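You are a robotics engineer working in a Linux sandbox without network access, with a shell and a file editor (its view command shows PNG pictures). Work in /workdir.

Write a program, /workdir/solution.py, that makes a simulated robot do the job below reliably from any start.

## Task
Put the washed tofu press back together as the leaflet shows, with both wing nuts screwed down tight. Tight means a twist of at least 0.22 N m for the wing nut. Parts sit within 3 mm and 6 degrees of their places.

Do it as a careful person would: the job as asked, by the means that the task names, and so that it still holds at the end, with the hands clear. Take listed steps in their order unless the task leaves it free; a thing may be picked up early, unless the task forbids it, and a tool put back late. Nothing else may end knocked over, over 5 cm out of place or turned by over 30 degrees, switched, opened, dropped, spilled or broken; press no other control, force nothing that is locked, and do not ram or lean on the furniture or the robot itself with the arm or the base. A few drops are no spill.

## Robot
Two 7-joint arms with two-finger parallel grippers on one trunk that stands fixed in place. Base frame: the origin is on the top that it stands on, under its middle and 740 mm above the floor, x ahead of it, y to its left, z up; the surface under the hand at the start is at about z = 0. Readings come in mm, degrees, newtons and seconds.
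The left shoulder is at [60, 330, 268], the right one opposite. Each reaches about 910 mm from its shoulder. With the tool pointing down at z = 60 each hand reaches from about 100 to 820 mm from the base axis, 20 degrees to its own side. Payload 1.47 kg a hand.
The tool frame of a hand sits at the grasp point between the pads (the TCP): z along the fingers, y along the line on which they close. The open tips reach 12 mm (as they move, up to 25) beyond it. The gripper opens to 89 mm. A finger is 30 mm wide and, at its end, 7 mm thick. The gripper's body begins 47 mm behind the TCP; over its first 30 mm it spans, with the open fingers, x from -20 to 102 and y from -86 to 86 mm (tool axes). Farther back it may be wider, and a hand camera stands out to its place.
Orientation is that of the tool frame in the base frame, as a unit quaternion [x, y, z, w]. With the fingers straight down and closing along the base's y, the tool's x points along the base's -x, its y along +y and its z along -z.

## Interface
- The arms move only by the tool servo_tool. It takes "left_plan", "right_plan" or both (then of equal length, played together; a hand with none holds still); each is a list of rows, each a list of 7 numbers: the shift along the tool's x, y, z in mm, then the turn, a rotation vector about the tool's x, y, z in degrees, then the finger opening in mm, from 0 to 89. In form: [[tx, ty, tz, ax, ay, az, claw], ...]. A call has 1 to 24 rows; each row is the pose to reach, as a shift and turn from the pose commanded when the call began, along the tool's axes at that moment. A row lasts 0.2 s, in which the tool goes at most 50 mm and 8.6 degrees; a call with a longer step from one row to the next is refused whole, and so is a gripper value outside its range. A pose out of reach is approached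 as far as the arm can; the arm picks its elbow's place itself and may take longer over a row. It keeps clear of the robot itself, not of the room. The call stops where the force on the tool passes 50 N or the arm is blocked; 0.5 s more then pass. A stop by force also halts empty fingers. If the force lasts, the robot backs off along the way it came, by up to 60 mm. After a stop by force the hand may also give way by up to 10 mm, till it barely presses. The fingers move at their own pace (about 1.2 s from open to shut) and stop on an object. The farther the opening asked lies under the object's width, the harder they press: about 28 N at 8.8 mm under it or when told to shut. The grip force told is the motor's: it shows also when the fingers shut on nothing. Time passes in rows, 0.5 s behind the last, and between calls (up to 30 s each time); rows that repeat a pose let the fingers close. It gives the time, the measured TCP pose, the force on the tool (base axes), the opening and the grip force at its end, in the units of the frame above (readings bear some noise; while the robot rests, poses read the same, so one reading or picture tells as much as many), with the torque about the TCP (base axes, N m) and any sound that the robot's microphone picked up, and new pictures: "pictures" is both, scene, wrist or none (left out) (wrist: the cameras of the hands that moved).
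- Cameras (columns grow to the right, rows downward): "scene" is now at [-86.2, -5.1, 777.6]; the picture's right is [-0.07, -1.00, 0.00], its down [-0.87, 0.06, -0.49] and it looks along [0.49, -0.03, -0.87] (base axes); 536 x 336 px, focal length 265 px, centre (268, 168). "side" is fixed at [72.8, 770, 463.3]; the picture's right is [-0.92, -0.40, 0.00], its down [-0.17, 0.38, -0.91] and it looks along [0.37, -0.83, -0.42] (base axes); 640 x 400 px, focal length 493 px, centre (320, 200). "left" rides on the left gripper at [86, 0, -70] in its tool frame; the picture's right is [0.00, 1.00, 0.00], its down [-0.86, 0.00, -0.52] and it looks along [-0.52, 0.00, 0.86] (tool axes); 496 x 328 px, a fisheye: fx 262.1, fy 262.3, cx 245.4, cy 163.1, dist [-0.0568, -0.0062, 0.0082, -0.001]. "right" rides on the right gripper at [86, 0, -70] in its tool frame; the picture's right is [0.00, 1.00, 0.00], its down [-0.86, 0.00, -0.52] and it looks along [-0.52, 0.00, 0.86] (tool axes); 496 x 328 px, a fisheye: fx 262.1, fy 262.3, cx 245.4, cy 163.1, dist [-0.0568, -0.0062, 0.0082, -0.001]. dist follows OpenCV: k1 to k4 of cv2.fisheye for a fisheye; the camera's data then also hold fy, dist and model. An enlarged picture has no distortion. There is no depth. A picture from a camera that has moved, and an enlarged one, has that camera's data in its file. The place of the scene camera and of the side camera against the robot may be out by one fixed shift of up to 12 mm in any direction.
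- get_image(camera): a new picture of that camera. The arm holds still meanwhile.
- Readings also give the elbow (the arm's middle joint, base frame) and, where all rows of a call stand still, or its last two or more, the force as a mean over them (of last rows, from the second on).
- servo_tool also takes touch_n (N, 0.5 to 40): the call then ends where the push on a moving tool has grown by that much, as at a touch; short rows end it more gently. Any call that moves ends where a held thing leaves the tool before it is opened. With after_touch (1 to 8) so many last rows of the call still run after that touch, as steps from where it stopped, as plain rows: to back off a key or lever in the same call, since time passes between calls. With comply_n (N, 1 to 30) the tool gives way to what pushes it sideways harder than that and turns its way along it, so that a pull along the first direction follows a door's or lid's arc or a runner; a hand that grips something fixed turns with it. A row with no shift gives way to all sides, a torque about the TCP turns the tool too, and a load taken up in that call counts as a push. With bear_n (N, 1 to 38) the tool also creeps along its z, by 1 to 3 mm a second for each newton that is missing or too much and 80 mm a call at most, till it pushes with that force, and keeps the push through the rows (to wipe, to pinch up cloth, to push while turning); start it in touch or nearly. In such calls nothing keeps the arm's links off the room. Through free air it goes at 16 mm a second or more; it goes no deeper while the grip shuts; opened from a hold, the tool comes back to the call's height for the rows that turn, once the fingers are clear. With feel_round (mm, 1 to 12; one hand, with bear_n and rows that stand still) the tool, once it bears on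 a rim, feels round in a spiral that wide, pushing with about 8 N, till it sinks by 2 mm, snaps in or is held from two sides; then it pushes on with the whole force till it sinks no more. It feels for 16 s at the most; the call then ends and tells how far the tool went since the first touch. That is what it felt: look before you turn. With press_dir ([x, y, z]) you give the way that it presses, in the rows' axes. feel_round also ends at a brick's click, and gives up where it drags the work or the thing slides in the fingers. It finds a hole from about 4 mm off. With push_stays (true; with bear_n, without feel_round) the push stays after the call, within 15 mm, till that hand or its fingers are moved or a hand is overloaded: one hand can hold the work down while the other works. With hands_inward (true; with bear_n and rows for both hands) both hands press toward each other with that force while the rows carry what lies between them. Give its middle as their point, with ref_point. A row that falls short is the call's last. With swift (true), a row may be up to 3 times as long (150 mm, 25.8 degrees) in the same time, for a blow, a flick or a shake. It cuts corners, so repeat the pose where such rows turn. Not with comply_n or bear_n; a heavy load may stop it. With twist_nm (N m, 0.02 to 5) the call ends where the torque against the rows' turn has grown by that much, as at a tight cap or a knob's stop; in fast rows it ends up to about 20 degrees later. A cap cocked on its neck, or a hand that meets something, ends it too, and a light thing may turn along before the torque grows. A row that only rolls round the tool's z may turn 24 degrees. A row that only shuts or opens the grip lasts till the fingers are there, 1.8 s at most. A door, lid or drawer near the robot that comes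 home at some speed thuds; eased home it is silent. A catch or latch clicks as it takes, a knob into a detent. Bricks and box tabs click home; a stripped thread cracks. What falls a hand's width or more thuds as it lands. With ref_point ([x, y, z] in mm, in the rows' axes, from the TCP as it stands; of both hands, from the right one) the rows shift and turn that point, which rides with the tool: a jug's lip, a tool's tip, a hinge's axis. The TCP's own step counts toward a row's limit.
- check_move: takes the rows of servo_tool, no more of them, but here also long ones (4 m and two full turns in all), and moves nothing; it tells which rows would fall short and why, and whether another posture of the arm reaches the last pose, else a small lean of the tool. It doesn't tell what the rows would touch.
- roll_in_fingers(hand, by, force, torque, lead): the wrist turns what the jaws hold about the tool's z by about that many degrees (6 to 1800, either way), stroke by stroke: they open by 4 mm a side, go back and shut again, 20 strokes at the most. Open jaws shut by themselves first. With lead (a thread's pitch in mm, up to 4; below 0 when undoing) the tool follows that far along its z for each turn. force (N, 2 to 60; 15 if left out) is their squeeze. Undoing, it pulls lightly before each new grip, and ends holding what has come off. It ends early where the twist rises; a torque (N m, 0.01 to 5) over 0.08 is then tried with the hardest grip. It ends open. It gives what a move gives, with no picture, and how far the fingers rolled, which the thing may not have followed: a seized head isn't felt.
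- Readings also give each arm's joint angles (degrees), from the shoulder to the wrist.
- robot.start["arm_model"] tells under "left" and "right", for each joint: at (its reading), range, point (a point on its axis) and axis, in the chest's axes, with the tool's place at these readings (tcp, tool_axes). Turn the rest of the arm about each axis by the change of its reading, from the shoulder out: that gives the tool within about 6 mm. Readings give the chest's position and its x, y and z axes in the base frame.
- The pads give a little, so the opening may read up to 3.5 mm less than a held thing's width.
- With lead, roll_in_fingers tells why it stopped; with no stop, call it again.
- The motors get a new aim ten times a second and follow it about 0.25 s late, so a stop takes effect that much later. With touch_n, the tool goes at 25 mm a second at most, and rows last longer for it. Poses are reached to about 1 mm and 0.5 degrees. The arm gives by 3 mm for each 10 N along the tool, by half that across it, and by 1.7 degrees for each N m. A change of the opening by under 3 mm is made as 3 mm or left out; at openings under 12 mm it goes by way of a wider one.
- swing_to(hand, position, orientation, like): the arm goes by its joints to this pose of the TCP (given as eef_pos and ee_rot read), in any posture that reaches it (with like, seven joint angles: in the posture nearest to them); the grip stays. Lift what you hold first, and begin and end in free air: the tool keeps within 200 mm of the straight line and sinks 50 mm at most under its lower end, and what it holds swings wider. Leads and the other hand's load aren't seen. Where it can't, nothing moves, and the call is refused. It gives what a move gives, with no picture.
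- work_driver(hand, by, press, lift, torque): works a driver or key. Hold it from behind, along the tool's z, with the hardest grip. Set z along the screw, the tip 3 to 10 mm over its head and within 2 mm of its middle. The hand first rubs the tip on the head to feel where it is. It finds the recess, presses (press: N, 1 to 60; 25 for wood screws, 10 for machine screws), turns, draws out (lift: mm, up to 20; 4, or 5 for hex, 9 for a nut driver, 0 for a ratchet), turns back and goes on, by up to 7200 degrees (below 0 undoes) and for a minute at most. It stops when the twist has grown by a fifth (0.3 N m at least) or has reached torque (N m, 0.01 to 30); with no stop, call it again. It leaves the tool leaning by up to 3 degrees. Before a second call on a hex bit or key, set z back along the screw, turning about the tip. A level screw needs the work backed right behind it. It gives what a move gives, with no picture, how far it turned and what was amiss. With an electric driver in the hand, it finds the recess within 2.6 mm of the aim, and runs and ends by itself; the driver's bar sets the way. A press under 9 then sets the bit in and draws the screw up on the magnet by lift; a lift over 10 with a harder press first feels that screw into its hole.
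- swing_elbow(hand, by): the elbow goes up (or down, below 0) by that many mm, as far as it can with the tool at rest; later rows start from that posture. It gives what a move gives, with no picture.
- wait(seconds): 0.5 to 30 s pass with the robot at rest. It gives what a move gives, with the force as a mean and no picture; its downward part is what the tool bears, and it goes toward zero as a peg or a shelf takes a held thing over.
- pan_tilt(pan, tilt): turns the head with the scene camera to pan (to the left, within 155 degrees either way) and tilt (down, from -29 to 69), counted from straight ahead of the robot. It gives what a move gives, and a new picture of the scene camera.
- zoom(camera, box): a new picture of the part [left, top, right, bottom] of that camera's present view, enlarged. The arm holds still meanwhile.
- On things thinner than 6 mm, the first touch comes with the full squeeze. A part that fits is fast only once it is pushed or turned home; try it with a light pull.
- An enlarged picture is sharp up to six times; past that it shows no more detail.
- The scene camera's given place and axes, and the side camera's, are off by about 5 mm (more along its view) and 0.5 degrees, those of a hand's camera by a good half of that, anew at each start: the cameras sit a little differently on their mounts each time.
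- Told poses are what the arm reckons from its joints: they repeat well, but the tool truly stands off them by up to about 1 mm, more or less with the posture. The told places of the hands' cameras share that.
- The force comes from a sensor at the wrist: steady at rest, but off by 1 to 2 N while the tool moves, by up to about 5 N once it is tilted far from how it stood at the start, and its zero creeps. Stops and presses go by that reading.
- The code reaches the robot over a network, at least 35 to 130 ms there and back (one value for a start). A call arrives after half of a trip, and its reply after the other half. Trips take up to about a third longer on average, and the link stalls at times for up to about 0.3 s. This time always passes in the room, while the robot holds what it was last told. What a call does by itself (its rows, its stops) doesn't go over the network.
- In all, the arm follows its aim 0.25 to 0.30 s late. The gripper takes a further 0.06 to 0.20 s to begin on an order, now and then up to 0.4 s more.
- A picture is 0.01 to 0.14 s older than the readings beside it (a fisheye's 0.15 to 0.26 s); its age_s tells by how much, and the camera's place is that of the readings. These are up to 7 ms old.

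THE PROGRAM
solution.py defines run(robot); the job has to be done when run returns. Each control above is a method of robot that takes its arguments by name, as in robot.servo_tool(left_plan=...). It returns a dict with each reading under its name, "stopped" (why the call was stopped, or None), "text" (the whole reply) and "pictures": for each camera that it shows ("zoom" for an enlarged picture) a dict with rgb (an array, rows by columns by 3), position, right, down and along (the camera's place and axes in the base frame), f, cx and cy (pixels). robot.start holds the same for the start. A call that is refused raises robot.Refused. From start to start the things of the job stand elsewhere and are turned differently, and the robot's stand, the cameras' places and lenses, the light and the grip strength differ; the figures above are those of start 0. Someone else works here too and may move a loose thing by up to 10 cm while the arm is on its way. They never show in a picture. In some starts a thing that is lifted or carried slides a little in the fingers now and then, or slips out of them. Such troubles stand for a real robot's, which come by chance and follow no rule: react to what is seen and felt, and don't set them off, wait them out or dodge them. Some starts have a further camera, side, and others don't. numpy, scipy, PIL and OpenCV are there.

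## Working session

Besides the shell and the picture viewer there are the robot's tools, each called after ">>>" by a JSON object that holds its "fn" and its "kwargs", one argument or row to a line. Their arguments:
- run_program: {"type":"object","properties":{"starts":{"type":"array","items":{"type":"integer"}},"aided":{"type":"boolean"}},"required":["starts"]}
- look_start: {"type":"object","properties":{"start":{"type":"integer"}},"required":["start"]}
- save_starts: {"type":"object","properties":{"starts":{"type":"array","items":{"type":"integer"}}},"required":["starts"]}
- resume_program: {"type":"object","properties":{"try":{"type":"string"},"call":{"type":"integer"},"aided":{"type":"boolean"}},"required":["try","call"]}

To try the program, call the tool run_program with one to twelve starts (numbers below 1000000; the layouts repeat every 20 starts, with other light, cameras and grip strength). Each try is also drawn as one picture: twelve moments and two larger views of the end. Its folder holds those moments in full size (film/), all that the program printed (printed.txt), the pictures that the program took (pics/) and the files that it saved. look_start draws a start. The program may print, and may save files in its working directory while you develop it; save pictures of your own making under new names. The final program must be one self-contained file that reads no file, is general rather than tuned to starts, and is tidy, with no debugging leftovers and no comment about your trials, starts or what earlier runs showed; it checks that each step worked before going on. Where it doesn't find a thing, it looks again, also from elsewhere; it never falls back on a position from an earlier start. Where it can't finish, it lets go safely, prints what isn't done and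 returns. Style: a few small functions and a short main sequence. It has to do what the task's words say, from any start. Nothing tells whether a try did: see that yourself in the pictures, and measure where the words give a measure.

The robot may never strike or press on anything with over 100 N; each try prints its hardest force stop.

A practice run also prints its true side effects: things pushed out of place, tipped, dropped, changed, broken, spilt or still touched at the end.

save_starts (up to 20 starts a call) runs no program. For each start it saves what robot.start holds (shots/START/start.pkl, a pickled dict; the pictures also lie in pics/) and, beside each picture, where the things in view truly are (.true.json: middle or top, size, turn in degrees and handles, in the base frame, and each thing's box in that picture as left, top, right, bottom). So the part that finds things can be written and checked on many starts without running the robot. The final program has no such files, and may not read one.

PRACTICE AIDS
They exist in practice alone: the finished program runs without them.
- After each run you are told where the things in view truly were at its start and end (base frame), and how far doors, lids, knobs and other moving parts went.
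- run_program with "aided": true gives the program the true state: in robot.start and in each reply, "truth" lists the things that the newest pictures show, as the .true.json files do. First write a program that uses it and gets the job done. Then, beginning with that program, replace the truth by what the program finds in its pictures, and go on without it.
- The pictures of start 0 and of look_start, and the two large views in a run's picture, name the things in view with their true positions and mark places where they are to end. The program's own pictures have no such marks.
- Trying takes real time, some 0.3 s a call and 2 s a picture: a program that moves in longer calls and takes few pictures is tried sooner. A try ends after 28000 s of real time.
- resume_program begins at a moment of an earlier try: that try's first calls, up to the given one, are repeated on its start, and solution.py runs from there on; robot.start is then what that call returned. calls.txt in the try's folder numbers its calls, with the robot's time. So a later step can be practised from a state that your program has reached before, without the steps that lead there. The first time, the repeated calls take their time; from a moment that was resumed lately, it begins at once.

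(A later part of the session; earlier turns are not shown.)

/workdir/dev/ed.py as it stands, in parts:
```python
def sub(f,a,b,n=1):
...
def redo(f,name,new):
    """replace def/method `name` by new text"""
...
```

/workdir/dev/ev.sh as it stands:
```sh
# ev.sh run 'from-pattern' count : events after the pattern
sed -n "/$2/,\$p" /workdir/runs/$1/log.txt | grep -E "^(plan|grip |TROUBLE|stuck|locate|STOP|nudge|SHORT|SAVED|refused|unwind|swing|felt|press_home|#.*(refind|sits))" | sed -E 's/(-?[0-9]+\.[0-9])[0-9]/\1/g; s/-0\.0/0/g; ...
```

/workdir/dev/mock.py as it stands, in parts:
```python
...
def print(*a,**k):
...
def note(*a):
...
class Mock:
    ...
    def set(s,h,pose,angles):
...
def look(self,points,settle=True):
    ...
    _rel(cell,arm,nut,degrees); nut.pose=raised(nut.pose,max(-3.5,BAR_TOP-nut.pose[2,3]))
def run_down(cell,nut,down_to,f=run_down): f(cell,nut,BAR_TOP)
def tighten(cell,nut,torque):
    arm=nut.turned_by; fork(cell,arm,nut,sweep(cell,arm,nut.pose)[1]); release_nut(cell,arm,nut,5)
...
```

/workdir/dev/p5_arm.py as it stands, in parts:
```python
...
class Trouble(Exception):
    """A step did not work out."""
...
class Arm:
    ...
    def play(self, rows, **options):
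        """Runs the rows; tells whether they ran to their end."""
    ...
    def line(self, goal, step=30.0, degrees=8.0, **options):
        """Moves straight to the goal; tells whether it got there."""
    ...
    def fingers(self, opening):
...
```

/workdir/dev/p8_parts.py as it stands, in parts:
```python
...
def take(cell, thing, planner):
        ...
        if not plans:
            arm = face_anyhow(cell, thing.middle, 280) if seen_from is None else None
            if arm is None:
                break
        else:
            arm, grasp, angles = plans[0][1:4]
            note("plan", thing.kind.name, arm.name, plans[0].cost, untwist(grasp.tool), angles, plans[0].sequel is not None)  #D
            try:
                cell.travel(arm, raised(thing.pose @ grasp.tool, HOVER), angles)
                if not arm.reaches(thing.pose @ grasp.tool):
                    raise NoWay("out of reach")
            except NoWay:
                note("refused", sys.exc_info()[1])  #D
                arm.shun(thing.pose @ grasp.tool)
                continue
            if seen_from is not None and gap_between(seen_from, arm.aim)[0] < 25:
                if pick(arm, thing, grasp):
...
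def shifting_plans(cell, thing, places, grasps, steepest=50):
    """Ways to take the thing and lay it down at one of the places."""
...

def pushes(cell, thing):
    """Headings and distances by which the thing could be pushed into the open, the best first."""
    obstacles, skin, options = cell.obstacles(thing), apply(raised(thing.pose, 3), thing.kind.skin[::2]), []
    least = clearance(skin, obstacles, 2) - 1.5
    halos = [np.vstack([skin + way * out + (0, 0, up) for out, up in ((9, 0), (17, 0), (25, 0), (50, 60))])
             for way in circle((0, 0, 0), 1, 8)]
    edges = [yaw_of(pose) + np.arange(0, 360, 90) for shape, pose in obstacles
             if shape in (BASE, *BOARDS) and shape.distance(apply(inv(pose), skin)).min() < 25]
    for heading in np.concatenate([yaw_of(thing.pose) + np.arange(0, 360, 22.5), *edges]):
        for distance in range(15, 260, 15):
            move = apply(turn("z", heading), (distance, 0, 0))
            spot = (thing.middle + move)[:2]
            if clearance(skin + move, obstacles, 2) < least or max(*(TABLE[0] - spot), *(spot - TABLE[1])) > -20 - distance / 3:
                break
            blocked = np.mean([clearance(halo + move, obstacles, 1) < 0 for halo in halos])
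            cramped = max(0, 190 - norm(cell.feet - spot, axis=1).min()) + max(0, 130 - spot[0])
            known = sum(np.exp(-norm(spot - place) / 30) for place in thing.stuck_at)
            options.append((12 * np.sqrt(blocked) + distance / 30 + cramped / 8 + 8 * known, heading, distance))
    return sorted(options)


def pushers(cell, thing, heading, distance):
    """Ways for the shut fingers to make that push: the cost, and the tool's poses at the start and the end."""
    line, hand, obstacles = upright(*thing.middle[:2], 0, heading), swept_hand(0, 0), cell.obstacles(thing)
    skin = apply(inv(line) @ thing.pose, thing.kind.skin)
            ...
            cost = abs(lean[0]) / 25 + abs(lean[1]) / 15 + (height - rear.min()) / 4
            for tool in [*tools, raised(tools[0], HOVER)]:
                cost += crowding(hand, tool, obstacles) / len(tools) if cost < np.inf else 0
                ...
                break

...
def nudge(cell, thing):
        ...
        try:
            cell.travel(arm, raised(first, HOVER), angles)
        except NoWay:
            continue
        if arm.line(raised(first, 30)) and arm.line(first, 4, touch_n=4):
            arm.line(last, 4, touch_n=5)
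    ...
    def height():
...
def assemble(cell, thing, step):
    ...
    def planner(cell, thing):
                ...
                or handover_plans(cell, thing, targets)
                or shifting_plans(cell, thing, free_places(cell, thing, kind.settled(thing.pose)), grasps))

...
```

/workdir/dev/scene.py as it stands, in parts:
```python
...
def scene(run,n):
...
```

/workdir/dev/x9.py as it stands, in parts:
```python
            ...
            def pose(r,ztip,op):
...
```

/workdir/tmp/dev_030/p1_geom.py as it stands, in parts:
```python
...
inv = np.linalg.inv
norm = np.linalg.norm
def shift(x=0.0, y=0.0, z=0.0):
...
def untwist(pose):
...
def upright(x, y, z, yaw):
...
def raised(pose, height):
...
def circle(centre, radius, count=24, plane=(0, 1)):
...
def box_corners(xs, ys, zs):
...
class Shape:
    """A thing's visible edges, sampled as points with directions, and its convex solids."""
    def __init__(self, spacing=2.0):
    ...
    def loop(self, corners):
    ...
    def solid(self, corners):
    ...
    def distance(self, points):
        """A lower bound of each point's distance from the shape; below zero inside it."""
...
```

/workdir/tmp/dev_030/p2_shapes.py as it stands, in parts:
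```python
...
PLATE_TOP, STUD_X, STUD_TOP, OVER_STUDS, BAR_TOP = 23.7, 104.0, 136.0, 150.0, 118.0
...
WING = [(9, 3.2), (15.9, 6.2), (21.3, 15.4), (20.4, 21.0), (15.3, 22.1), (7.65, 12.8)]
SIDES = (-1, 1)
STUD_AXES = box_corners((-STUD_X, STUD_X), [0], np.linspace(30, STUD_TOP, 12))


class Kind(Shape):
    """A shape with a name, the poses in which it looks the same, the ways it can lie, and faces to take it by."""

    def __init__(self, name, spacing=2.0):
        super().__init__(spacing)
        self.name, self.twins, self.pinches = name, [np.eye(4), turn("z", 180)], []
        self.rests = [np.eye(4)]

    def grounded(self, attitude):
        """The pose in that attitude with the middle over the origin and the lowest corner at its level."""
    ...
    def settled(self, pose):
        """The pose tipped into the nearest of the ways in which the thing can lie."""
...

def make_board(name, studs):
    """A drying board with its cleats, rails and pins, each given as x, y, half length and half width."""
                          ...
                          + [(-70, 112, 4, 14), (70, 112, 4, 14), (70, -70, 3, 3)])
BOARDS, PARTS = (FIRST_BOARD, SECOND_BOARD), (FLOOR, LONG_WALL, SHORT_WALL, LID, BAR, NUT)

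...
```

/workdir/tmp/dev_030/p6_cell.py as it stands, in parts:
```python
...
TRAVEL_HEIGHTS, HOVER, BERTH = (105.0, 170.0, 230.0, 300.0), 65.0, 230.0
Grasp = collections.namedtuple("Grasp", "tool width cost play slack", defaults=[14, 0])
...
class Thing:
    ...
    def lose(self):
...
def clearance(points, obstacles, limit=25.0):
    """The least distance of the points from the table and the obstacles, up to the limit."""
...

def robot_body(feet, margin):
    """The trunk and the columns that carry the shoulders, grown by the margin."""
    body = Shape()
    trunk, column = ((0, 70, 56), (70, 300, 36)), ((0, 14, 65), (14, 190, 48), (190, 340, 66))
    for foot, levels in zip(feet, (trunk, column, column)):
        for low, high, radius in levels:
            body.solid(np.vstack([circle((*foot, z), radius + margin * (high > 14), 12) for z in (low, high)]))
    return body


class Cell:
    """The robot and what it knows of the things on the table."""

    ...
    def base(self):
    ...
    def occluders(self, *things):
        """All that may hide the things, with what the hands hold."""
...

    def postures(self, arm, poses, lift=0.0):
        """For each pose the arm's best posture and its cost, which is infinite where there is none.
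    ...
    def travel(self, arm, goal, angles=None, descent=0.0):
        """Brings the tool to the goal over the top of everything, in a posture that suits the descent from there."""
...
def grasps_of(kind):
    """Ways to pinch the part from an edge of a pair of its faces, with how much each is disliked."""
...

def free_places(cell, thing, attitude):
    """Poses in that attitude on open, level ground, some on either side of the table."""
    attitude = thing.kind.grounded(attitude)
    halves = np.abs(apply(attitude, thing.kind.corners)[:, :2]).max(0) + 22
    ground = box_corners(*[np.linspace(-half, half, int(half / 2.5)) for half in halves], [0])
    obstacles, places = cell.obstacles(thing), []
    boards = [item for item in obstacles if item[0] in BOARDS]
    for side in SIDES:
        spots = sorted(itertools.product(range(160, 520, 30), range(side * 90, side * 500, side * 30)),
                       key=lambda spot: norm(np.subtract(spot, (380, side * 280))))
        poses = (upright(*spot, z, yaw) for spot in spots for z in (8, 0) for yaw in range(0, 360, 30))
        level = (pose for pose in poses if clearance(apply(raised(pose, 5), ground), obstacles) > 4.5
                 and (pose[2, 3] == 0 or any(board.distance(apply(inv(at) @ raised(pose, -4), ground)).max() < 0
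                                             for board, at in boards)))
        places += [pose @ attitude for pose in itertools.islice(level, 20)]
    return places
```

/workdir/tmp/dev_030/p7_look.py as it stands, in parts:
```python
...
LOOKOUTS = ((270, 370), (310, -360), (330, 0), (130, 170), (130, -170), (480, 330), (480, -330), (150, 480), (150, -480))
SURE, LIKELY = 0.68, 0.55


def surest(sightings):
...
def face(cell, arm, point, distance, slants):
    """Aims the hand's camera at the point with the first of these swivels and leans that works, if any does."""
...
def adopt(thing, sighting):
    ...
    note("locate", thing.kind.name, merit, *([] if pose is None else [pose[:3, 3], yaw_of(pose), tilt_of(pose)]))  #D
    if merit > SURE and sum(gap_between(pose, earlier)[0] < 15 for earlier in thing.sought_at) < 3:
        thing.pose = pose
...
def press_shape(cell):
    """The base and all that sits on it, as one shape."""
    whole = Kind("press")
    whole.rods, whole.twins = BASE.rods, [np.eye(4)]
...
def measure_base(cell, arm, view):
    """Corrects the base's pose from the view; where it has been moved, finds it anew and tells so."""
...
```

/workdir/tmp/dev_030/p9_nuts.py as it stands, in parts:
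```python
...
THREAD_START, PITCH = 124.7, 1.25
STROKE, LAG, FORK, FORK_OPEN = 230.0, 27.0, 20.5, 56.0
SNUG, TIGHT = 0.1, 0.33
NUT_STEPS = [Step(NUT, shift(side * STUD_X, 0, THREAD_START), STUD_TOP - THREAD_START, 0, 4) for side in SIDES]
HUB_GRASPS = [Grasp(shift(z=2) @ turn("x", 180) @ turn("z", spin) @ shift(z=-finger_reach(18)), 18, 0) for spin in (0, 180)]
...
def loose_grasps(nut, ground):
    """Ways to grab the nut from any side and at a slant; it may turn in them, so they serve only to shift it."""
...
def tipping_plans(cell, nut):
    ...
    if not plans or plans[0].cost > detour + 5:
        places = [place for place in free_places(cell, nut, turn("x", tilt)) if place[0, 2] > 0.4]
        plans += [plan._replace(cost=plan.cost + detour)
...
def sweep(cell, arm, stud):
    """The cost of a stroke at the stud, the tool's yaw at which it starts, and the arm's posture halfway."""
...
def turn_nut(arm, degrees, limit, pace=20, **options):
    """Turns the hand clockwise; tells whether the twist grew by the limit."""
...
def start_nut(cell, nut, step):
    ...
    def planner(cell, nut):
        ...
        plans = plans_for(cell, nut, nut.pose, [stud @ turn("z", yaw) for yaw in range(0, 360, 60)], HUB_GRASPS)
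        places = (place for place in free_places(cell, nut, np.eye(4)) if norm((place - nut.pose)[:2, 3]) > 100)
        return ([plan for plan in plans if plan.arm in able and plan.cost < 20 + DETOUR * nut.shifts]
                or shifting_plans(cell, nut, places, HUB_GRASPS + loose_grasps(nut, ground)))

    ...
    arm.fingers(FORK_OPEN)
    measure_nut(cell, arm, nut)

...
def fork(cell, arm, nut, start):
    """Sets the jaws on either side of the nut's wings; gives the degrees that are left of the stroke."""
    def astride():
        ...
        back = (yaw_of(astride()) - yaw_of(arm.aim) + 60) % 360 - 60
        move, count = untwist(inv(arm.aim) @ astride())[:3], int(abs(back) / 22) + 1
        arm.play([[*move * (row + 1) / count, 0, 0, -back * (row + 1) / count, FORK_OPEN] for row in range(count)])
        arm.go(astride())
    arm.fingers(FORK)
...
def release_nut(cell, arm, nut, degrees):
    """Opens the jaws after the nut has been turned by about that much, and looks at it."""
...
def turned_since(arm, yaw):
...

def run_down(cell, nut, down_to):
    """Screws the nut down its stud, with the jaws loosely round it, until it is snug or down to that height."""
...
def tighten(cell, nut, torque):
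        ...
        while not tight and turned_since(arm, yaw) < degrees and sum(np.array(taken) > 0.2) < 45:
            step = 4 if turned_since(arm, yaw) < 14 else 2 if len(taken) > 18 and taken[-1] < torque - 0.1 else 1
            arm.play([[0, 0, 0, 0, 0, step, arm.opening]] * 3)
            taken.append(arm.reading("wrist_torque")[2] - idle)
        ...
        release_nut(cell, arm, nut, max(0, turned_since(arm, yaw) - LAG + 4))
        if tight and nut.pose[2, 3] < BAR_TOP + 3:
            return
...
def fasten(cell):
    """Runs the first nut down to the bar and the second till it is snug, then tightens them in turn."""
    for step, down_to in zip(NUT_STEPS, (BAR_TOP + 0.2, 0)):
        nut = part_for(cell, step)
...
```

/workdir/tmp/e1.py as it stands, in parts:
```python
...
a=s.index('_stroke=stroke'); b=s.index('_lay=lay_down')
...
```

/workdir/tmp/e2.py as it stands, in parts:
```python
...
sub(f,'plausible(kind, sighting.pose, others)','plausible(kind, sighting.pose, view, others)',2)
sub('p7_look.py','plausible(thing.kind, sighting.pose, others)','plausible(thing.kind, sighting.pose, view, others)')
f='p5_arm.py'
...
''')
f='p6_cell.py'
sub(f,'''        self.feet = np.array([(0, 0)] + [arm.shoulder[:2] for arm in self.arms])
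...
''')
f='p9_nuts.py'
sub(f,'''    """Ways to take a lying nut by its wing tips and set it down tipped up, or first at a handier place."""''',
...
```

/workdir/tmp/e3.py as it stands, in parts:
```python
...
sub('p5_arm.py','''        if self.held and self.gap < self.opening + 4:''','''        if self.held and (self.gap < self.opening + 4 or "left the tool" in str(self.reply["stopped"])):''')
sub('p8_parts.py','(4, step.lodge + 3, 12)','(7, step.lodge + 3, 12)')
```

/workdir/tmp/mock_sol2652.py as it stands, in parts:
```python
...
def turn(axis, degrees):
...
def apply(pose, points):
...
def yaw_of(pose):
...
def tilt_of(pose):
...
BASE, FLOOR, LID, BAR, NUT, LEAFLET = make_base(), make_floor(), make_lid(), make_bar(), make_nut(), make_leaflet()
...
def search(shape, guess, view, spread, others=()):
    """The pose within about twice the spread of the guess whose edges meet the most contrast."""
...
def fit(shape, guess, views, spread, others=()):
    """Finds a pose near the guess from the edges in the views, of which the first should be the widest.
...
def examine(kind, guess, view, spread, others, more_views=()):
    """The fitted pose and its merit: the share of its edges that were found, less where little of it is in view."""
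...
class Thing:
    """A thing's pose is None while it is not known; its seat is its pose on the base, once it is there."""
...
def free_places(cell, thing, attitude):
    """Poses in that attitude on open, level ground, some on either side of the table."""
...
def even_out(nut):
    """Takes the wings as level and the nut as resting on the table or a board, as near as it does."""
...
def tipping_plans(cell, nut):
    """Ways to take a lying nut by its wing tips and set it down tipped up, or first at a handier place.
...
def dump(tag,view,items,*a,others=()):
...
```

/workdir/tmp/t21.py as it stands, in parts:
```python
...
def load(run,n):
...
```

```bash
cd /workdir; cut -c1-520 runs/031_start0/log.txt | head -20; python3 - <<'E'
import pickle,re
f=open('/workdir/runs/031_start0/res.pkl','rb')
while True:
    try: a=pickle.load(f)
    except EOFError: break
    o=[]
    for t in a[5]:
        m=re.search(r'rows? (\d+)',t)
        o.append('ok' if 'fall short' not in t else str(150-4*(int(m.group(1))-1)) if m else '?')
    print(a[:5],o)
E
```

```text
right -60 0 0 no posture
right -60 0 90 no posture
TEXT right hand would fall short: row 20, 21, 22, 23 (row 20: the arm would meet the robot's body; short by 7.0 mm and 0.0 degrees; no clear posture reaches the last pose from here)
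TEXT right hand would fall short: row 19, 20, 21, 22, 23 (row 19: the arm would meet the robot's body; short by 7.0 mm and 0.0 degrees; no clear posture reaches the last pose from here)
TEXT right hand would fall short: row 17, 18, 19, 20, 21, 22, 23 (row 17: the arm would meet the robot's body; short by 4.0 mm and 0.0 degrees; no clear posture reaches the last pose from here)
TEXT right hand would fall short: row 20, 21, 22, 23 (row 20: the arm would meet the other arm; short by 5.0 mm and 0.0 degrees; no clear posture reaches the last pose from here)
TEXT right hand would fall short: row 17, 18, 19, 20, 21, 22, 23 (row 17: the arm would meet the other arm; short by 6.0 mm and 0.0 degrees; no clear posture reaches the last pose from here)
TEXT right hand would fall short: row 18, 19, 20, 21, 22, 23 (row 18: the arm would meet the robot's body; short by 3.0 mm and 0.0 degrees; no clear posture reaches the last pose from here)
TEXT right hand would fall short: row 19, 20, 21, 22, 23 (row 19: the arm would meet the other arm; short by 4.0 mm and 0.0 degrees; no clear posture reaches the last pose from here)
TEXT right hand would fall short: row 22, 23 (row 22: the arm would meet the robot's body; short by 6.0 mm and 0.0 degrees; no clear posture reaches the last pose from here)
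left -60 0 0 no posture
left -60 0 90 no posture
SHORT left 3.96 3.06 [57 -0.80 2.90 135 0.20 91 -0.30] t: 92.0
left_eef_pos: [173.8, 133.2, 150.1]
left_ee_rot: [0.8, -0.462, -0.333, -0.188]
left_force: [-4.8, 10.5, 15.7]
left_wrist_torque: [-1.8, -0.84, 0.05]
lef
SHORT left 3.56 3.10 [57 -0.80 3.00 135 0.10 91 -0.30] t: 92.9
left_eef_pos: [174.1, 133.2, 149.7]
('right', -60, 20, 0, 0) ['74', '78', '86', '86', '86', '74', '86']
('right', -60, 20, 0, 32) ['78', '82', '86', '86', '86', '74', '86']
('right', -60, 20, 0, 55) ['78', '78', '86', '86', '86', '78', '86']
('right', -60, 36, 0, 0) ['66', '74', '82', '82', '82', '70', '70']
('right', -60, 36, 0, 32) ['70', '78', '86', '82', '86', '74', '74']
('right', -60, 36, 0, 55) ['66', '78', '82', '82', '82', '70', '70']
('right', -60, 48, 0, 0) ['62', '74', '82', '82', '82', '70', '70']
('right', -60, 48, 0, 32) ['62', '74', '82', '82', '82', '70', '70']
('right', -60, 48, 0, 55) ['62', '74', '82', '82', '82', '70', '70']
('right', -60, 36, 90, 0) ['74', '74', '78', '78', '78', '70', '66']
('right', -60, 36, 90, 32) ['86', '90', '90', '90', '90', '78', '78']
('right', -60, 36, 90, 55) ['102', '102', '98', '102', '98', '90', '90']
('right', -60, 36, 45, 0) ['66', '74', '78', '82', '78', '70', '70']
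('right', -60, 36, 45, 32) ['82', '90', '94', '94', '90', '82', '82']
('right', -60, 36, 45, 55) ['94', '98', '98', '98', '98', '86', '90']
('left', -60, 20, 0, 0) ['74', '78', '82', '82', '82', '74', '78']
('left', -60, 20, 0, 32) ['74', '78', '86', '86', '86', '74', '78']
('left', -60, 20, 0, 55) ['78', '78', '82', '82', '82', '78', '78']
('left', -60, 36, 0, 0) ['66', '74', '82', '82', '82', '70', '70']
('left', -60, 36, 0, 32) ['66', '74', '82', '82', '82', '70', '70']
('left', -60, 36, 0, 55) ['66', '74', '82', '82', '82', '70', '70']
('left', -60, 36, 90, 0) ['74', '74', '74', '74', '74', '70', '66']
('left', -60, 36, 90, 32) ['86', '90', '90', '90', '90', '78', '78']
('left', -60, 36, 90, 55) ['98', '98', '98', '98', '98', '86', '90']
('left', -60, 36, 45, 0) ['66', '74', '78', '78', '78', '66', '66']
('left', -60, 36, 45, 32) ['82', '90', '90', '90', '90', '78', '78']
('left', -60, 36, 45, 55) ['90', '98', '98', '98', '98', '86', '86']
```

```bash
cd /workdir/dev; python3 build.py; python3 - <<'E'
from ed import *
redo('p6_cell.py','robot_body','''
def robot_body(feet, margin):
    """The trunk and the columns that carry the shoulders; with a margin, the room that the robot keeps round them."""
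    body = Shape()
    trunk, column = ((0, 70, 56), (70, 300, 36)), ((0, 14, 65), (14, 190, 48), (190, 340, 66))
    for foot, levels in zip(feet, (trunk, column, column)):
        for low, high, radius in levels:
            body.solid(np.vstack([circle((*foot, z), radius + margin * (high > 14), 12) for z in (low, high)]))
    for foot in feet[1:] if margin else ():
        body.solid(np.vstack([circle((*foot, z), radius, 24) for z, radius in ((14, 62), (36, 73), (78, 73), (105, 60))]))
    return body
''')
sub('p6_cell.py','''    def postures(self, arm, poses, lift=0.0):''','''    def over(self, tool, height):
        """The pose from which the hand comes down: straight above, but beside a foot back along the fingers."""
        beside = norm(tool[:2, 3] - self.feet, axis=1).min() < 140
        return tool @ shift(z=height / tool[2, 2]) if beside else raised(tool, height)

    def postures(self, arm, poses, lift=0.0):''')
sub('p8_parts.py','cell.travel(arm, raised(thing.pose @ grasp.tool, HOVER), angles)','cell.travel(arm, cell.over(thing.pose @ grasp.tool, HOVER), angles)')
sub('p8_parts.py','for tool in [*tools, raised(tools[0], HOVER)]:','for tool in [*tools, cell.over(tools[0], 30), cell.over(tools[0], HOVER)]:')
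sub('p8_parts.py','cell.travel(arm, raised(first, HOVER), angles)','cell.travel(arm, cell.over(first, HOVER), angles)')
sub('p8_parts.py','if arm.line(raised(first, 30)) and','if arm.line(cell.over(first, 30)) and')
E
cd ..; grep -n "def distance" -A22 dev/p1_geom.py; W=100 bash dev/ev.sh 030_start24 'head' 60
```

```text
180:    def distance(self, points):
181-        """A lower bound of each point's distance from the shape; below zero inside it."""
182-        return np.min([(planes[:, :3] @ points.T + planes[:, 3:]).max(0) for planes in self.solids], axis=0)
locate long wall 0.9 [407 416 9.9] 90.6 0.6
locate long wall 0.5 [476 3.0 21] 87.2 89.3
locate short wall 0.9 [223 -191 8.9] 11.0 0.5
locate short wall 0.8 [211 -127 8.4] -168.9 0.5
locate lid 0.9 [298 -236 9.9] 19.1 0.6
locate cross bar 0.9 [401 -185 21] 101.5 1.6
locate slotted floor 0.3 [199 -117 10.7] 12.7 14.0
locate nut 0.4 [485 -95 12.1] 168.6 89.8
locate nut 0.4 [485 -95 12.1] 168.6 89.8
locate long wall 0.5 [227 -533 16.2] 0.4 68.2
locate slotted floor 0.3 [479 -619 11.3] 28.6 9.2
locate nut 0.8 [223 -318 12.0] 58.4 93.1
locate nut 0.6 [427 -566 13.6] 0.6 73.1
locate long wall 0.8 [326 417 8.2] 91.1 0.1
locate slotted floor 0.9 [172 516 10.7] 4.7 8.4
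locate nut 0.8 [176 293 11.8] 77.9 92.2
plan slotted floor left 14.2 [5.4 0.0 25 0 -165 0] False
#13 refind slotted floor 1.0
plan slotted floor left 14.0 [5.4 0.0 25 0 -165 0] False
grip 58.0
STOP t 153.4 stopped in row 1 : the held thing left the tool
TROUBLE the slotted floor slipped out
locate slotted floor 0.0
locate slotted floor 0.9 [245 135 29] 178.0 18.2
#17 refind slotted floor 0.9
nudge slotted floor 6.6 left [245 137 35]
#18 refind slotted floor 0.9
nudge slotted floor 7.6 right [243 140 35]
#19 refind slotted floor 0.9
nudge slotted floor 7.7 left [244 141 34]
#20 refind slotted floor 0.9
nudge slotted floor 9.0 left [247 142 34]
#21 refind slotted floor 0.9
nudge slotted floor 9.3 right [249 143 34]
#22 refind slotted floor 0.9
nudge slotted floor 9.9 right [249 144 35]
#23 refind slotted floor 0.9
nudge slotted floor 8.1 right [250 146 35]
#24 refind slotted floor 0.9
nudge slotted floor 10.7 right [253 148 34]
#25 refind slotted floor 1.0
nudge slotted floor 11.4 left [253 148 34]
plan slotted floor right 8.4 [-24 0.0 26 180 0.0 0.0] False
#26 refind slotted floor 0.9
nudge slotted floor 10.3 left [256 148 35]
TROUBLE the slotted floor can't be got hold of
#28 refind slotted floor 0.9
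nudge slotted floor 11.1 right [257 151 34]
#29 refind slotted floor 0.9
nudge slotted floor 11.3 right [259 151 35]
#30 refind slotted floor 0.9
nudge slotted floor 11.8 right [261 152 34]
#31 refind slotted floor 0.9
nudge slotted floor 11.7 right [261 153 35]
#32 refind slotted floor 1.0
nudge slotted floor 12.3 right [261 153 34]
#33 refind slotted floor 0.5
locate slotted floor 0.0
locate slotted floor 0.9 [267 137 34] -171.0 0.2
plan slotted floor right 10.4 [5.4 0.0 25 0 -165 0] False
```

```bash
cd /workdir; python3 dev/mont.py tmp/m1.png 3 0.9 runs/030_start24/d017.png runs/030_start24/d026.png runs/030_start24/d033.png; grep -n -A4 "^nudge" runs/030_start24/log.txt | sed -n 1,24p | cut -c1-170
```

```text
54:nudge slotted floor 6.61 left [245 137 35] [-27 71] 20.00 [54 5.24 0.36 140 -6.49 54 -101]
55-#18 refind slotted floor 0.90 [-2.60 6.18 -1.92 -0.01 0.10 -0.43]
56:nudge slotted floor 7.62 right [243 140 35] [38 82] 20.00 [68 25 0.71 110 0.99 64 -87]
57-#19 refind slotted floor 0.99 [-0.47 0.26 -0.47 -0.60 0.20 -0.04]
58:nudge slotted floor 7.76 left [244 141 34] [73 67] 20.00 [58 -3.16 0.01 150 4.44 53 7.19]
59-#20 refind slotted floor 0.91 [5.58 4.45 -1.61 0.62 -0.34 -0.34]
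60:nudge slotted floor 9.07 left [247 142 34] [51 107] 20.00 [58 -0.20 0.42 146 -4.88 54 -143]
61-#21 refind slotted floor 0.93 [3.02 8.56 -2.65 -0.00 -0.05 -0.09]
62:nudge slotted floor 9.30 right [249 143 34] [5.95 119] 20.00 [62 27 1.21 107 7.13 65 -118]
63-#22 refind slotted floor 0.99 [0.02 -0.88 0.42 -0.58 0.32 0.25]
64:nudge slotted floor 9.96 right [249 144 35] [6.70 134] 20.00 [59 12.52 1.52 134 36 33 -148]
65-#23 refind slotted floor 0.99 [-0.15 2.10 -0.74 -0.04 0.05 0.17]
66:nudge slotted floor 8.11 right [250 146 35] [95 87] 0.00 [72 12.55 0.39 132 -0.15 35 -60]
67-#24 refind slotted floor 0.99 [-1.52 -0.71 -0.00 0.02 -0.17 -0.57]
68:nudge slotted floor 10.73 right [253 148 34] [-35 98] 20.00 [64 30 -0.30 103 -0.17 67 44]
69-#25 refind slotted floor 1.00 [-0.46 0.54 -0.19 -0.00 -0.01 0.01]
70:nudge slotted floor 11.40 left [253 148 34] [105 94] 36.00 [35 -9.95 -0.02 163 50 48 126]
71-plan slotted floor right 8.43 [-24 0.00 26 180 0.00 0.00] [67 38 1.08 91 -7.06 68 -106] False
72-#26 refind slotted floor 0.99 [3.59 5.45 -1.29 0.07 -0.18 -0.21]
73:nudge slotted floor 10.39 left [256 148 35] [7.46 134] 20.00 [49 1.79 0.43 144 0.51 55 -134]
74-TROUBLE the slotted floor can't be got hold of
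75-#27 base 0.90 [-1.23 -12.94 0.15 -0.04 -0.02 -0.41]
76-#28 refind slotted floor 0.90 [-1.12 2.12 -1.31 0.56 -0.12 0.04]
77:nudge slotted floor 11.11 right [257 151 34] [100 89] 20.00 [75 26 -1.22 109 -4.24 65 125]
```

View /workdir/tmp/m1.png

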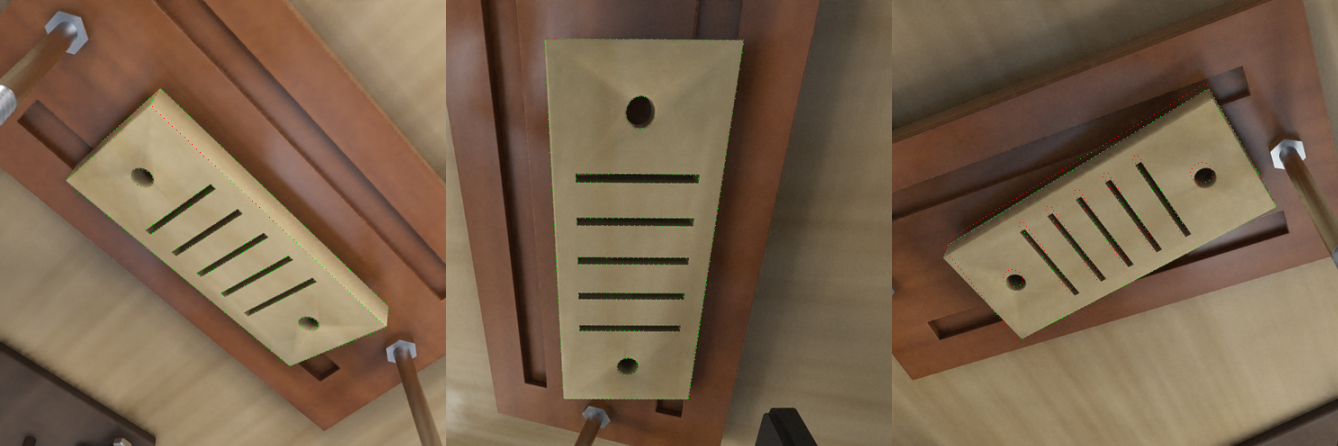

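```bash
cd /workdir; W=100 bash dev/ev.sh 030_start35 'SAVED.*cross' 75 | grep -v "^#"; echo; grep -n "TROUBLE" runs/030_start{26,29,43,38,20,31,33,39,41}/log.txt | cut -c1-130
```

```text
SAVED state7 cross bar t 571.6
plan nut left 19.4 [4.9 21 8.0 80 -29 -26] True
refused out of reach
plan nut left 20.3 [1.9 22 13.6 89 -55 3.2] True
plan nut left 20.3 [2.0 21 16.2 95 -56 -0.1] True
grip 15.6
SHORT left 36.8 0.0 [-0.1 -14.0 8.0 169 1.2 61 -1.9] t: 614.9
plan nut right 8.5 [0.0 16.4 22 69 -69 69] True
plan nut right 20.0 [0 16.4 22 69 69 -69] True
grip 42.0
plan nut right 27.4 [0 16.4 22 69 69 -69] True
plan nut right 27.4 [0.0 16.6 22 68 68 -70] True
grip 42.0
plan nut right 35.4 [0.0 16.4 22 69 69 -69] True
plan nut right 35.4 [0.0 16.6 22 69 69 -70] True
grip 42.0
plan nut right 43.4 [0 16.4 22 69 69 -69] True
plan nut right 43.4 [0.0 16.6 22 69 69 -70] True
grip 42.0
plan nut right 51.4 [0.0 16.4 22 69 69 -69] True
plan nut right 51.4 [0.0 16.7 22 68 68 -70] True
grip 42.0
plan nut right 59.4 [0.0 16.4 22 69 69 -69] True
plan nut right 59.4 [0.0 16.6 22 69 69 -70] True
grip 42.0
plan nut right 67.4 [0 16.4 22 69 69 -69] True
plan nut right 67.4 [0.0 16.7 22 68 68 -70] True
grip 42.0
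plan nut right 75.4 [0 16.4 22 69 69 -69] True
plan nut right 75.4 [0.0 16.7 22 68 68 -70] True
grip 42.0
plan nut right 83.4 [0.0 16.4 22 69 69 -69] True
plan nut right 83.4 [0 16.7 22 68 68 -70] True
grip 42.0
TROUBLE the nut can't be got hold of
plan nut right 92.2 [0.0 16.4 22 69 69 -69] True
plan nut right 91.4 [0 16.6 22 69 69 -70] True
grip 42.0
plan nut right 99.4 [0 16.4 22 69 69 -69] True
plan nut right 99.4 [0.0 16.6 22 69 69 -70] True
grip 42.0
STOP t 1009.3 stopped in row 2 : the held thing left the tool
TROUBLE the nut slipped out
locate nut 0.6 [357 232 15.2] 19.5 114.9
locate nut 0.6 [447 147 32] 156.7 53.7
locate nut 0.7 [355 235 16.8] 17.0 123.8
plan nut left 5.4 [0 20 9.5 44 44 -82] True
plan nut left 5.2 [0.0 20 9.9 45 45 -82] True
grip 42.8
plan nut right 9.0 [0.0 16.4 22 69 -69 69] True
plan nut right 8.6 [0 16.4 22 69 -69 69] True
grip 42.0
plan nut left 5.6 [0.0 0.0 27 180 0.0 0.0] False
plan nut left 5.3 [0.0 0.0 27 180 0.0 0.0] False
grip 18.0
SAVED state8 nut t 1314.1
nudge nut 6.8 right [255 -288 16.8]
nudge nut 7.8 right [248 -302 16.7]

runs/030_start26/log.txt:113:TROUBLE the long wall doesn't sit in its place
runs/030_start29/log.txt:213:TROUBLE the base has been moved
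runs/030_start43/log.txt:120:TROUBLE the short wall slipped out
runs/030_start43/log.txt:305:TROUBLE the wing nut slipped out
runs/030_start20/log.txt:73:TROUBLE the long wall slipped out
runs/030_start20/log.txt:325:TROUBLE a move was refused: row 1 steps farther than a row can; nothing moved
runs/030_start20/log.txt:363:TROUBLE a move was refused: row 1 steps farther than a row can; nothing moved
runs/030_start31/log.txt:86:TROUBLE the long wall slipped out
runs/030_start39/log.txt:288:TROUBLE the wing nut slipped out
```

```bash
cd /workdir; sed -n '/SAVED.*cross/,$p' runs/030_start35/log.txt | grep -vE "^(left_|right_|lef)" | sed -n 8,30p | cut -c1-150; sed -n 100,122p runs/030_start26/log.txt | cut -c1-130
```

```text
grip 15.60 [0.00 0.10 0.00]
SHORT left 36.87 0.00 [-0.10 -14.00 8.00 169 1.20 61 -1.90] t: 614.9
l
plan wing nut right 8.58 [0.00 16.45 22 69 -69 69] [67 43 -2.00 89 1.86 48 94] True
#94 refind wing nut 0.77 [-3.49 -1.72 4.41 -2.79 -19.05 17.46]
plan wing nut right 20.02 [-0.00 16.49 22 69 69 -69] [64 41 1.25 92 -1.14 46 -65] True
down None [-0.18 0.54 -0.98]
grip 42.00 [-0.40 0.50 0.70]
plan wing nut right 27.41 [-0.00 16.45 22 69 69 -69] [62 45 1.04 86 -0.98 49 -56] True
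#95 refind wing nut 0.78 [0.47 -1.55 1.51 0.90 -1.33 16.84]
plan wing nut right 27.45 [0.00 16.69 22 68 68 -70] [62 45 1.02 87 -0.96 49 -55] True
down None [-0.10 -0.12 -0.91]
grip 42.00 [-0.20 0.20 0.30]
plan wing nut right 35.43 [0.00 16.45 22 69 69 -69] [62 45 1.04 86 -0.97 49 -56] True
#96 refind wing nut 0.79 [0.26 -1.32 -0.04 0.91 -1.00 16.69]
plan wing nut right 35.44 [0.00 16.69 22 69 69 -70] [62 45 1.02 86 -0.96 49 -55] True
down None [-0.30 0.49 -0.90]
grip 42.00 [-0.60 0.20 0.50]
plan wing nut right 43.42 [-0.00 16.45 22 69 69 -69] [62 45 1.04 86 -0.97 49 -56] True
#97 refind wing nut 0.80 [0.12 -1.23 0.27 1.00 -0.52 16.77]
plan wing nut right 43.44 [0.00 16.69 22 69 69 -70] [62 45 1.03 86 -0.97 49 -56] True
down None [0.76 -0.52 -0.82]
grip 42.00 [-0.20 0.60 0.40]
#45 base 0.88 [0.06 -0.20 0.06 -0.01 0.01 0.01]
error [-0.47 0.25 10.75 0.31 0.48 0.27]
#46 hold 0.79 [0.05 -0.01 0.01 -0.01 -0.03 -0.01]
#47 base 0.90 [-0.12 -0.15 -0.23 0.01 -0.04 -0.05]
error [0.22 -0.07 11.08 0.06 -0.27 -0.22]
lowered -3.00 stopped in row 5 ( [0.63 -0.18 4.58 -0.00 -0.52 -0.11]
SHORT left 11.65 1.25 [54 -5.20 5.00 152 0.60 32 33] t: 279.8
left_eef_pos: [251.7, 19.7, 78.3]
left_ee_rot: [0.976, -0.219, 0.013, 0.012]
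left_force: [1.3, -2.5, 1.5]
left_mean force: [-0.26, 0.52, 6.2]
left_wris
felt  [-8.52 -4.96 -1.03 -0.98 -0.84 -0.82]
TROUBLE the long wall doesn't sit in its place
#48 base 0.75 [7.92 5.05 -0.24 -0.19 0.07 -0.12]
#49 base 0.80 [-0.01 0.22 0.06 0.09 0.00 -0.05]
#50 sits 0.84 [0.37 1.82 0.69]
#51 base 0.64 [0.00 0.16 -0.22 0.08 -0.03 0.00]
#52 sits 0.88 [0.73 -0.00 0.35]
SAVED state3 long wall t 305.60
plan short wall left 7.67 [24 0.00 63 0.00 180 0.00] [67 17.96 -0.52 122 -0.05 40 63] False
#53 refind short wall 0.98 [-2.91 0.68 1.36 -0.11 1.52 0.34]
plan short wall left 7.52 [24 0.00 63 0.00 180 0.00] [68 17.81 -0.58 122 -2.23 40 65] False
```

```bash
cd /workdir; cat > tmp/t25.py <<'E'
exec(open('/workdir/dev/scene.py').read())
cell,nut=scene('030_start35',95)
print(nut.pose[:3,3],tilt_of(nut.pose),yaw_of(nut.pose))
for t in cell.things: print(t.kind.name,None if t.pose is None else (t.pose[:3,3].round(),round(yaw_of(t.pose))))
level=Thing(NUT,nut.pose); ground=even_out(level); tilt=tilt_of(nut.pose)
pl=free_places(cell,nut,turn('x',max(0,tilt-63)))
print(ground,tilt,sorted(set(tuple(apply(p,NUT.middle).round()) for p in pl)))
P=tipping_plans(cell,nut); print([(round(p.cost),p.arm.name,round(tilt_of(p.target))) for p in P[:8]])
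E
python3 tmp/t25.py 2>&1 | tail -20
```

```text
[335.64 248.5    7.25] 91.08480537019989 28.469488313632223
leaflet (array([522.,  42.,  -1.]), 0)
base (array([343., 108.,  -0.]), 19)
long wall (array([331., 143.,  19.]), 19)
long wall (array([355.,  73.,  19.]), 19)
short wall (array([271.,  84.,  24.]), 109)
short wall (array([415., 133.,  24.]), 109)
lid (array([343., 108.,  36.]), 19)
cross bar (array([343., 108., 102.]), 19)
slotted floor (array([343., 108.,  24.]), 19)
wing nut (array([336., 248.,   7.]), 28)
wing nut (array([ 243., -296.,   15.]), 151)
first board (array([357., 439.,  -1.]), -101)
second board (array([ 331., -212.,   -0.]), -97)
0 91.08480537019989 [(np.float64(310.0), np.float64(240.0), np.float64(14.0)), (np.float64(340.0), np.float64(-270.0), np.float64(22.0)), (np.float64(340.0), np.float64(240.0), np.float64(14.0)), (np.float64(370.0), np.float64(-300.0), np.float64(22.0)), (np.float64(370.0), np.float64(-270.0), np.float64(22.0))]
[(12, 'right', 91), (12, 'right', 91), (12, 'right', 91), (13, 'right', 91), (13, 'right', 91), (13, 'right', 91), (13, 'right', 91), (13, 'right', 91)]
```

```bash
cd /workdir/dev; python3 - <<'E'
from ed import *
redo('p6_cell.py','free_places','''
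def free_places(cell, thing, attitude):
    """Poses in that attitude on open, level ground, at a few spots on either side of the table."""
    attitude = thing.kind.grounded(attitude)
    halves = np.abs(apply(attitude, thing.kind.corners)[:, :2]).max(0) + 22
    ground = box_corners(*[np.linspace(-half, half, int(half / 2.5)) for half in halves], [0])
    obstacles, places = cell.obstacles(thing), []

    def level(pose):
        under = apply(raised(pose, -4), ground)
        return clearance(under + (0, 0, 9), obstacles) > 4.5 and (
            pose[2, 3] == 0 or any(shape.distance(apply(inv(at), under)).max() < 0 for shape, at in obstacles if shape in BOARDS))

    for side in SIDES:
        spots, chosen = box_corners(range(160, 520, 30), range(side * 90, side * 500, side * 30), [0]), []
        for spot in sorted(spots, key=lambda spot: norm(spot - (380, side * 280, 0))):
            if len(chosen) < 4 and all(norm(spot - other) > 70 for other in chosen):
                poses = list(filter(level, (upright(*spot[:2], z, yaw) for z in (8, 0) for yaw in range(0, 360, 30))))
                places += [pose @ attitude for pose in (poses[len(chosen) % 2::2] if len(poses) > 6 else poses)]
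                chosen += [spot] if poses else []
    return places


def other_places(cell, thing, attitude):
    return [place for place in free_places(cell, thing, attitude) if norm((place - thing.pose)[:2, 3]) > 100]
''')
sub('p9_nuts.py','places = [place for place in free_places(cell, nut, turn("x", tilt)) if place[0, 2] > 0.4]','places = [place for place in other_places(cell, nut, turn("x", tilt)) if place[0, 2] > 0.4]')
sub('p9_nuts.py','''        places = (place for place in free_places(cell, nut, np.eye(4)) if norm((place - nut.pose)[:2, 3]) > 100)
''','')
sub('p9_nuts.py','or shifting_plans(cell, nut, places, HUB_GRASPS + loose_grasps(nut, ground)))','or shifting_plans(cell, nut, other_places(cell, nut, np.eye(4)), HUB_GRASPS + loose_grasps(nut, ground)))')
sub('p8_parts.py','''def pushes(cell, thing):''','''def skewed_grasps(thing):
    """Ways to take a leaning thing as if it lay flat; it may turn in them, so they serve only to shift it."""
    flats = [inv(thing.pose) @ raised(thing.kind.settled(thing.pose), lift) for lift in (1, 4)]
    return [Grasp(flat @ grasp.tool, grasp.width, grasp.cost + 3, 20) for flat in flats for grasp in grasps_of(thing.kind)]


def pushes(cell, thing):''')
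sub('p8_parts.py','''                or shifting_plans(cell, thing, free_places(cell, thing, kind.settled(thing.pose)), grasps))''',
'''                or shifting_plans(cell, thing, free_places(cell, thing, kind.settled(thing.pose)), grasps + skewed_grasps(thing)))''')
# merits
sub('p7_look.py','SURE, LIKELY = 0.68, 0.55\n','')
sub('p2_shapes.py','SIDES = (-1, 1)\n','SIDES = (-1, 1)\nSURE, LIKELY = 0.68, 0.55\n')
sub('p2_shapes.py','''    def __init__(self, name, spacing=2.0):
        super().__init__(spacing)
        self.name, self.twins, self.pinches = name, [np.eye(4), turn("z", 180)], []
        self.rests = [np.eye(4)]''','''    def __init__(self, name, spacing=2.0, least_merit=SURE):
        super().__init__(spacing)
        self.name, self.twins, self.pinches = name, [np.eye(4), turn("z", 180)], []
        self.rests, self.least_merit = [np.eye(4)], least_merit''')
sub('p7_look.py','if merit > SURE and sum(gap','if merit > thing.kind.least_merit and sum(gap')
sub('p7_look.py','whole = Kind("press")','whole = Kind("press", least_merit=LIKELY)')
sub('p2_shapes.py','''def make_board(''','''def make_stud_tip():
    tip = Shape(0.5)
    tip.loop(circle((0, 0, 0), 3.2, 40))
    tip.solid(np.vstack([circle((0, 0, 0), 3.2, 40), circle((0, 0, -0.8), 4, 40)]))
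    return tip


def make_board(''')
sub('p2_shapes.py','BOARDS, PARTS =','STUD_TIP = make_stud_tip()\nBOARDS, PARTS =')
redo('p9_nuts.py','measure_nut','''
def gauged(pose, view):
    """The nut's pose, slid along the line of sight until the stud's tip in it is at its known height."""
    fits = [fit(STUD_TIP, shift(*pose[:2, 3], STUD_TOP + lift), [view], (0.2, 0.2, 1, 0.01, 0.01, 0.01), [(NUT, pose)])
            for lift in (-1.5, 0, 1.5)]
    tip, share, _ = max(fits, key=lambda result: result[1])
    sight = (pose - view.pose)[:3, 3]
    note("gauged", pose[2, 3], pose[2, 3] + STUD_TOP - tip[2, 3], share)  #D
    return shift(*sight / sight[2] * (STUD_TOP - tip[2, 3])) @ pose if share > 0.5 else pose


def measure_nut(cell, arm, nut):
    """Looks how far down its stud the nut is and how its wings stand, from where the hand is or else from the side."""
    for swivel in (None, 40, -40, 0):
        if swivel is not None and not (face(cell, arm, nut.middle, 230, [(swivel, 0), (swivel, 15), (0, 0)])
                                       and measure_base(cell, arm, arm.look(cell.base.outline))):
            continue
        view = arm.look(apply(nut.pose, box_corners((-24, 24), (-24, 24), (-10, 26))))
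        for yaws, spread, least in (((0, -25, 25), (1, 1, 1.5, 1, 1, 8), SURE), (range(0, 180, 20), (2, 2, 4, 3, 3, 8), LIKELY)):
            merit, pose = surest(examine(NUT, nut.pose @ turn("z", yaw), view, spread, cell.occluders(nut)) for yaw in yaws)
            dump("nut", view, [(NUT, pose)], merit, pose[2, 3], untwist(inv(nut.pose) @ pose))  #D
            if merit > least and tilt_of(pose) < 8 and pose[2, 3] < THREAD_START + 4:
                nut.pose = upright(*gauged(pose, view)[:3, 3], yaw_of(pose))
                nut.seat = inv(cell.base.pose) @ nut.pose
                return
    nut.lose()
    raise Trouble("a wing nut is not on its stud")
''')
sub('p9_nuts.py','''        move, count = untwist(inv(arm.aim) @ astride())[:3], int(abs(back) / 22) + 1
        arm.play([[*move * (row + 1) / count, 0, 0, -back * (row + 1) / count, FORK_OPEN] for row in range(count)])
''','''        count = int(abs(back) / 22) + 1
        arm.play([[0, 0, 0, 0, 0, -back * (row + 1) / count, FORK_OPEN] for row in range(count)])
''')
redo('p9_nuts.py','run_down','''
def run_down(cell, nut):
    """Screws the nut down its stud to the bar, with the jaws loosely round it."""
    arm, stops = nut.turned_by, 0
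    start = sweep(cell, arm, nut.pose)[1]
    for _ in range(24):
        left = (nut.pose[2, 3] - BAR_TOP) / PITCH * 360
        if left < 40 or stops and nut.pose[2, 3] < BAR_TOP + 3.5:
            return
        if stops == 2:
            break
        degrees, yaw = min(fork(cell, arm, nut, start), left + LAG), yaw_of(arm.pose)
        stops = stops + 1 if turn_nut(arm, degrees, SNUG, pace=10 if left < 350 else 20) else 0
        release_nut(cell, arm, nut, max(0, turned_since(arm, yaw) - LAG))
    raise Trouble("a wing nut doesn't go down its stud")
''')
sub('p9_nuts.py','''            step = 4 if turned_since(arm, yaw) < 14 else 2 if len(taken) > 18 and taken[-1] < torque - 0.1 else 1
''','''            wings_meet = 14 <= turned_since(arm, yaw) < 32
            step = 1 if wings_meet or taken[-1] > max(0.09, torque - 0.1) else 4
''')
sub('p9_nuts.py','if tight and nut.pose[2, 3] < BAR_TOP + 3:','if tight and nut.pose[2, 3] < BAR_TOP + 3.5:')
sub('p9_nuts.py','''    """Runs the first nut down to the bar and the second till it is snug, then tightens them in turn."""
    for step, down_to in zip(NUT_STEPS, (BAR_TOP + 0.2, 0)):''','''    """Runs both nuts down to the bar, then tightens them in turn."""
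    for step in NUT_STEPS:''')
sub('p9_nuts.py','run_down(cell, nut, down_to)','run_down(cell, nut)')
sub('mock.py','def run_down(cell,nut,down_to,f=run_down): f(cell,nut,BAR_TOP)\n','')
E
cd ..; grep -h "^steps" runs/030_start29/log.txt runs/030_start31/log.txt | cut -c1-420 | head -12; grep -n "def box_corners" -A4 dev/p1_geom.py
```

```text
steps 0.02 40.54 16.80 [-0.20 0.20 0.20] [-0.03 -0.04 -0.07 0.00 0.02 0.11 0.08 0.09 0.10 0.10 0.11 0.11 0.12 0.11 0.12 0.12 0.13 0.12 0.15 0.15 0.15 0.14 0.15 0.16 0.17 0.19]
steps 0.02 91.70 16.80 [-0.40 3.40 -0.10] [-0.05 -0.03 -0.03 -0.05 -0.06 -0.01 0.08 0.08 0.08 0.08 0.08 0.07 0.06 0.08 0.07 0.07 0.08 0.08 0.08 0.08 0.09 0.07 0.07 0.09 0.08 0.09 0.08 0.09 0.09 0.08 0.10 0.10 0.10 0.11 0.09 0.10 0.11 0.12 0.12 0.11 0.13 0.11 0.12 0.12 0.11 0.12 0.12 0.12 0.14 0.11 0.12 0.11 0.12 0.13 0.13 0.11 0.12 0.12 0.15 0.12 0.11 0.12 0.13 0.13 0.10 0.14 0.12 0.14 0.15 0.13 0.15 0.16 0.14 0.16 0
steps 0.02 24.55 17.20 [-3.00 1.00 0.00] [-0.12 -0.14 -0.14 -0.02 -0.11 0.02 0.05 0.22 0.34 0.38]
steps 0.02 71.27 17.20 [-0.40 0.10 0.10] [-0.04 -0.05 -0.04 -0.06 -0.07 -0.05 0.02 0.10 0.13 0.15 0.17 0.14 0.15 0.14 0.16 0.22 0.16 0.21 0.20 0.23 0.22 0.25 0.28 0.25 0.28 0.25 0.23 0.24 0.21 0.27 0.27 0.25 0.27 0.29 0.26 0.26 0.22 0.35 0.32 0.33 0.34 0.28 0.35 0.26 0.35 0.25 0.33 0.39 0.36]
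steps 0.03 23.95 17.20 [-3.40 0.00 0.10] [-0.11 -0.04 -0.07 -0.11 0.00 0.07 0.13 0.29 0.43 0.50]
steps 0.02 32.13 17.20 [-0.60 0.00 0.60] [-0.02 -0.05 -0.03 -0.01 0.02 0.12 0.10 0.21 0.26 0.27 0.30 0.34 0.29 0.34 0.32 0.32 0.35 0.43]
steps 0.01 53.66 16.50 [0.90 0.10 0.20] [0.08 0.09 0.09 0.04 0.02 0.05 0.06 0.03 0.00 0.04 -0.01 0.02 0.03 0.02 -0.02 -0.03 -0.08 0.03 -0.03 0.11 -0.02 0.08 0.09 0.09 0.04 0.09 0.15 0.15 0.02 0.20 0.23]
steps 0.01 29.65 17.30 [0.50 0.70 0.30] [-0.03 -0.04 -0.05 -0.05 -0.04 0.01 0.06 0.22 0.13 0.11 0.14 0.13 0.16 0.22 0.25]
steps 0.00 39.27 17.30 [-1.00 3.80 1.30] [-0.03 -0.01 -0.02 -0.02 -0.02 -0.04 0.03 0.09 0.27 0.08 0.08 0.12 0.31 0.14 0.27 0.30 0.19 0.34 0.29 0.22 0.39 0.26 0.49]
steps 0.00 25.07 17.30 [-0.40 -2.60 0.50] [-0.02 -0.04 -0.02 -0.03 -0.05 -0.08 0.02 0.19 0.12 0.29 0.52]
steps 0.00 24.51 17.30 [-0.20 0.90 0.50] [-0.02 -0.01 -0.05 -0.04 -0.06 0.03 0.03 0.08 0.19 0.48]
steps 0.00 25.28 17.30 [-0.10 0.30 0.60] [-0.02 0.00 -0.04 -0.05 -0.03 -0.02 0.06 0.15 0.28 0.44 0.39]
83:def box_corners(xs, ys, zs):
84-    return np.array(list(itertools.product(xs, ys, zs)), float)
85-
86-
87-class Shape:
```

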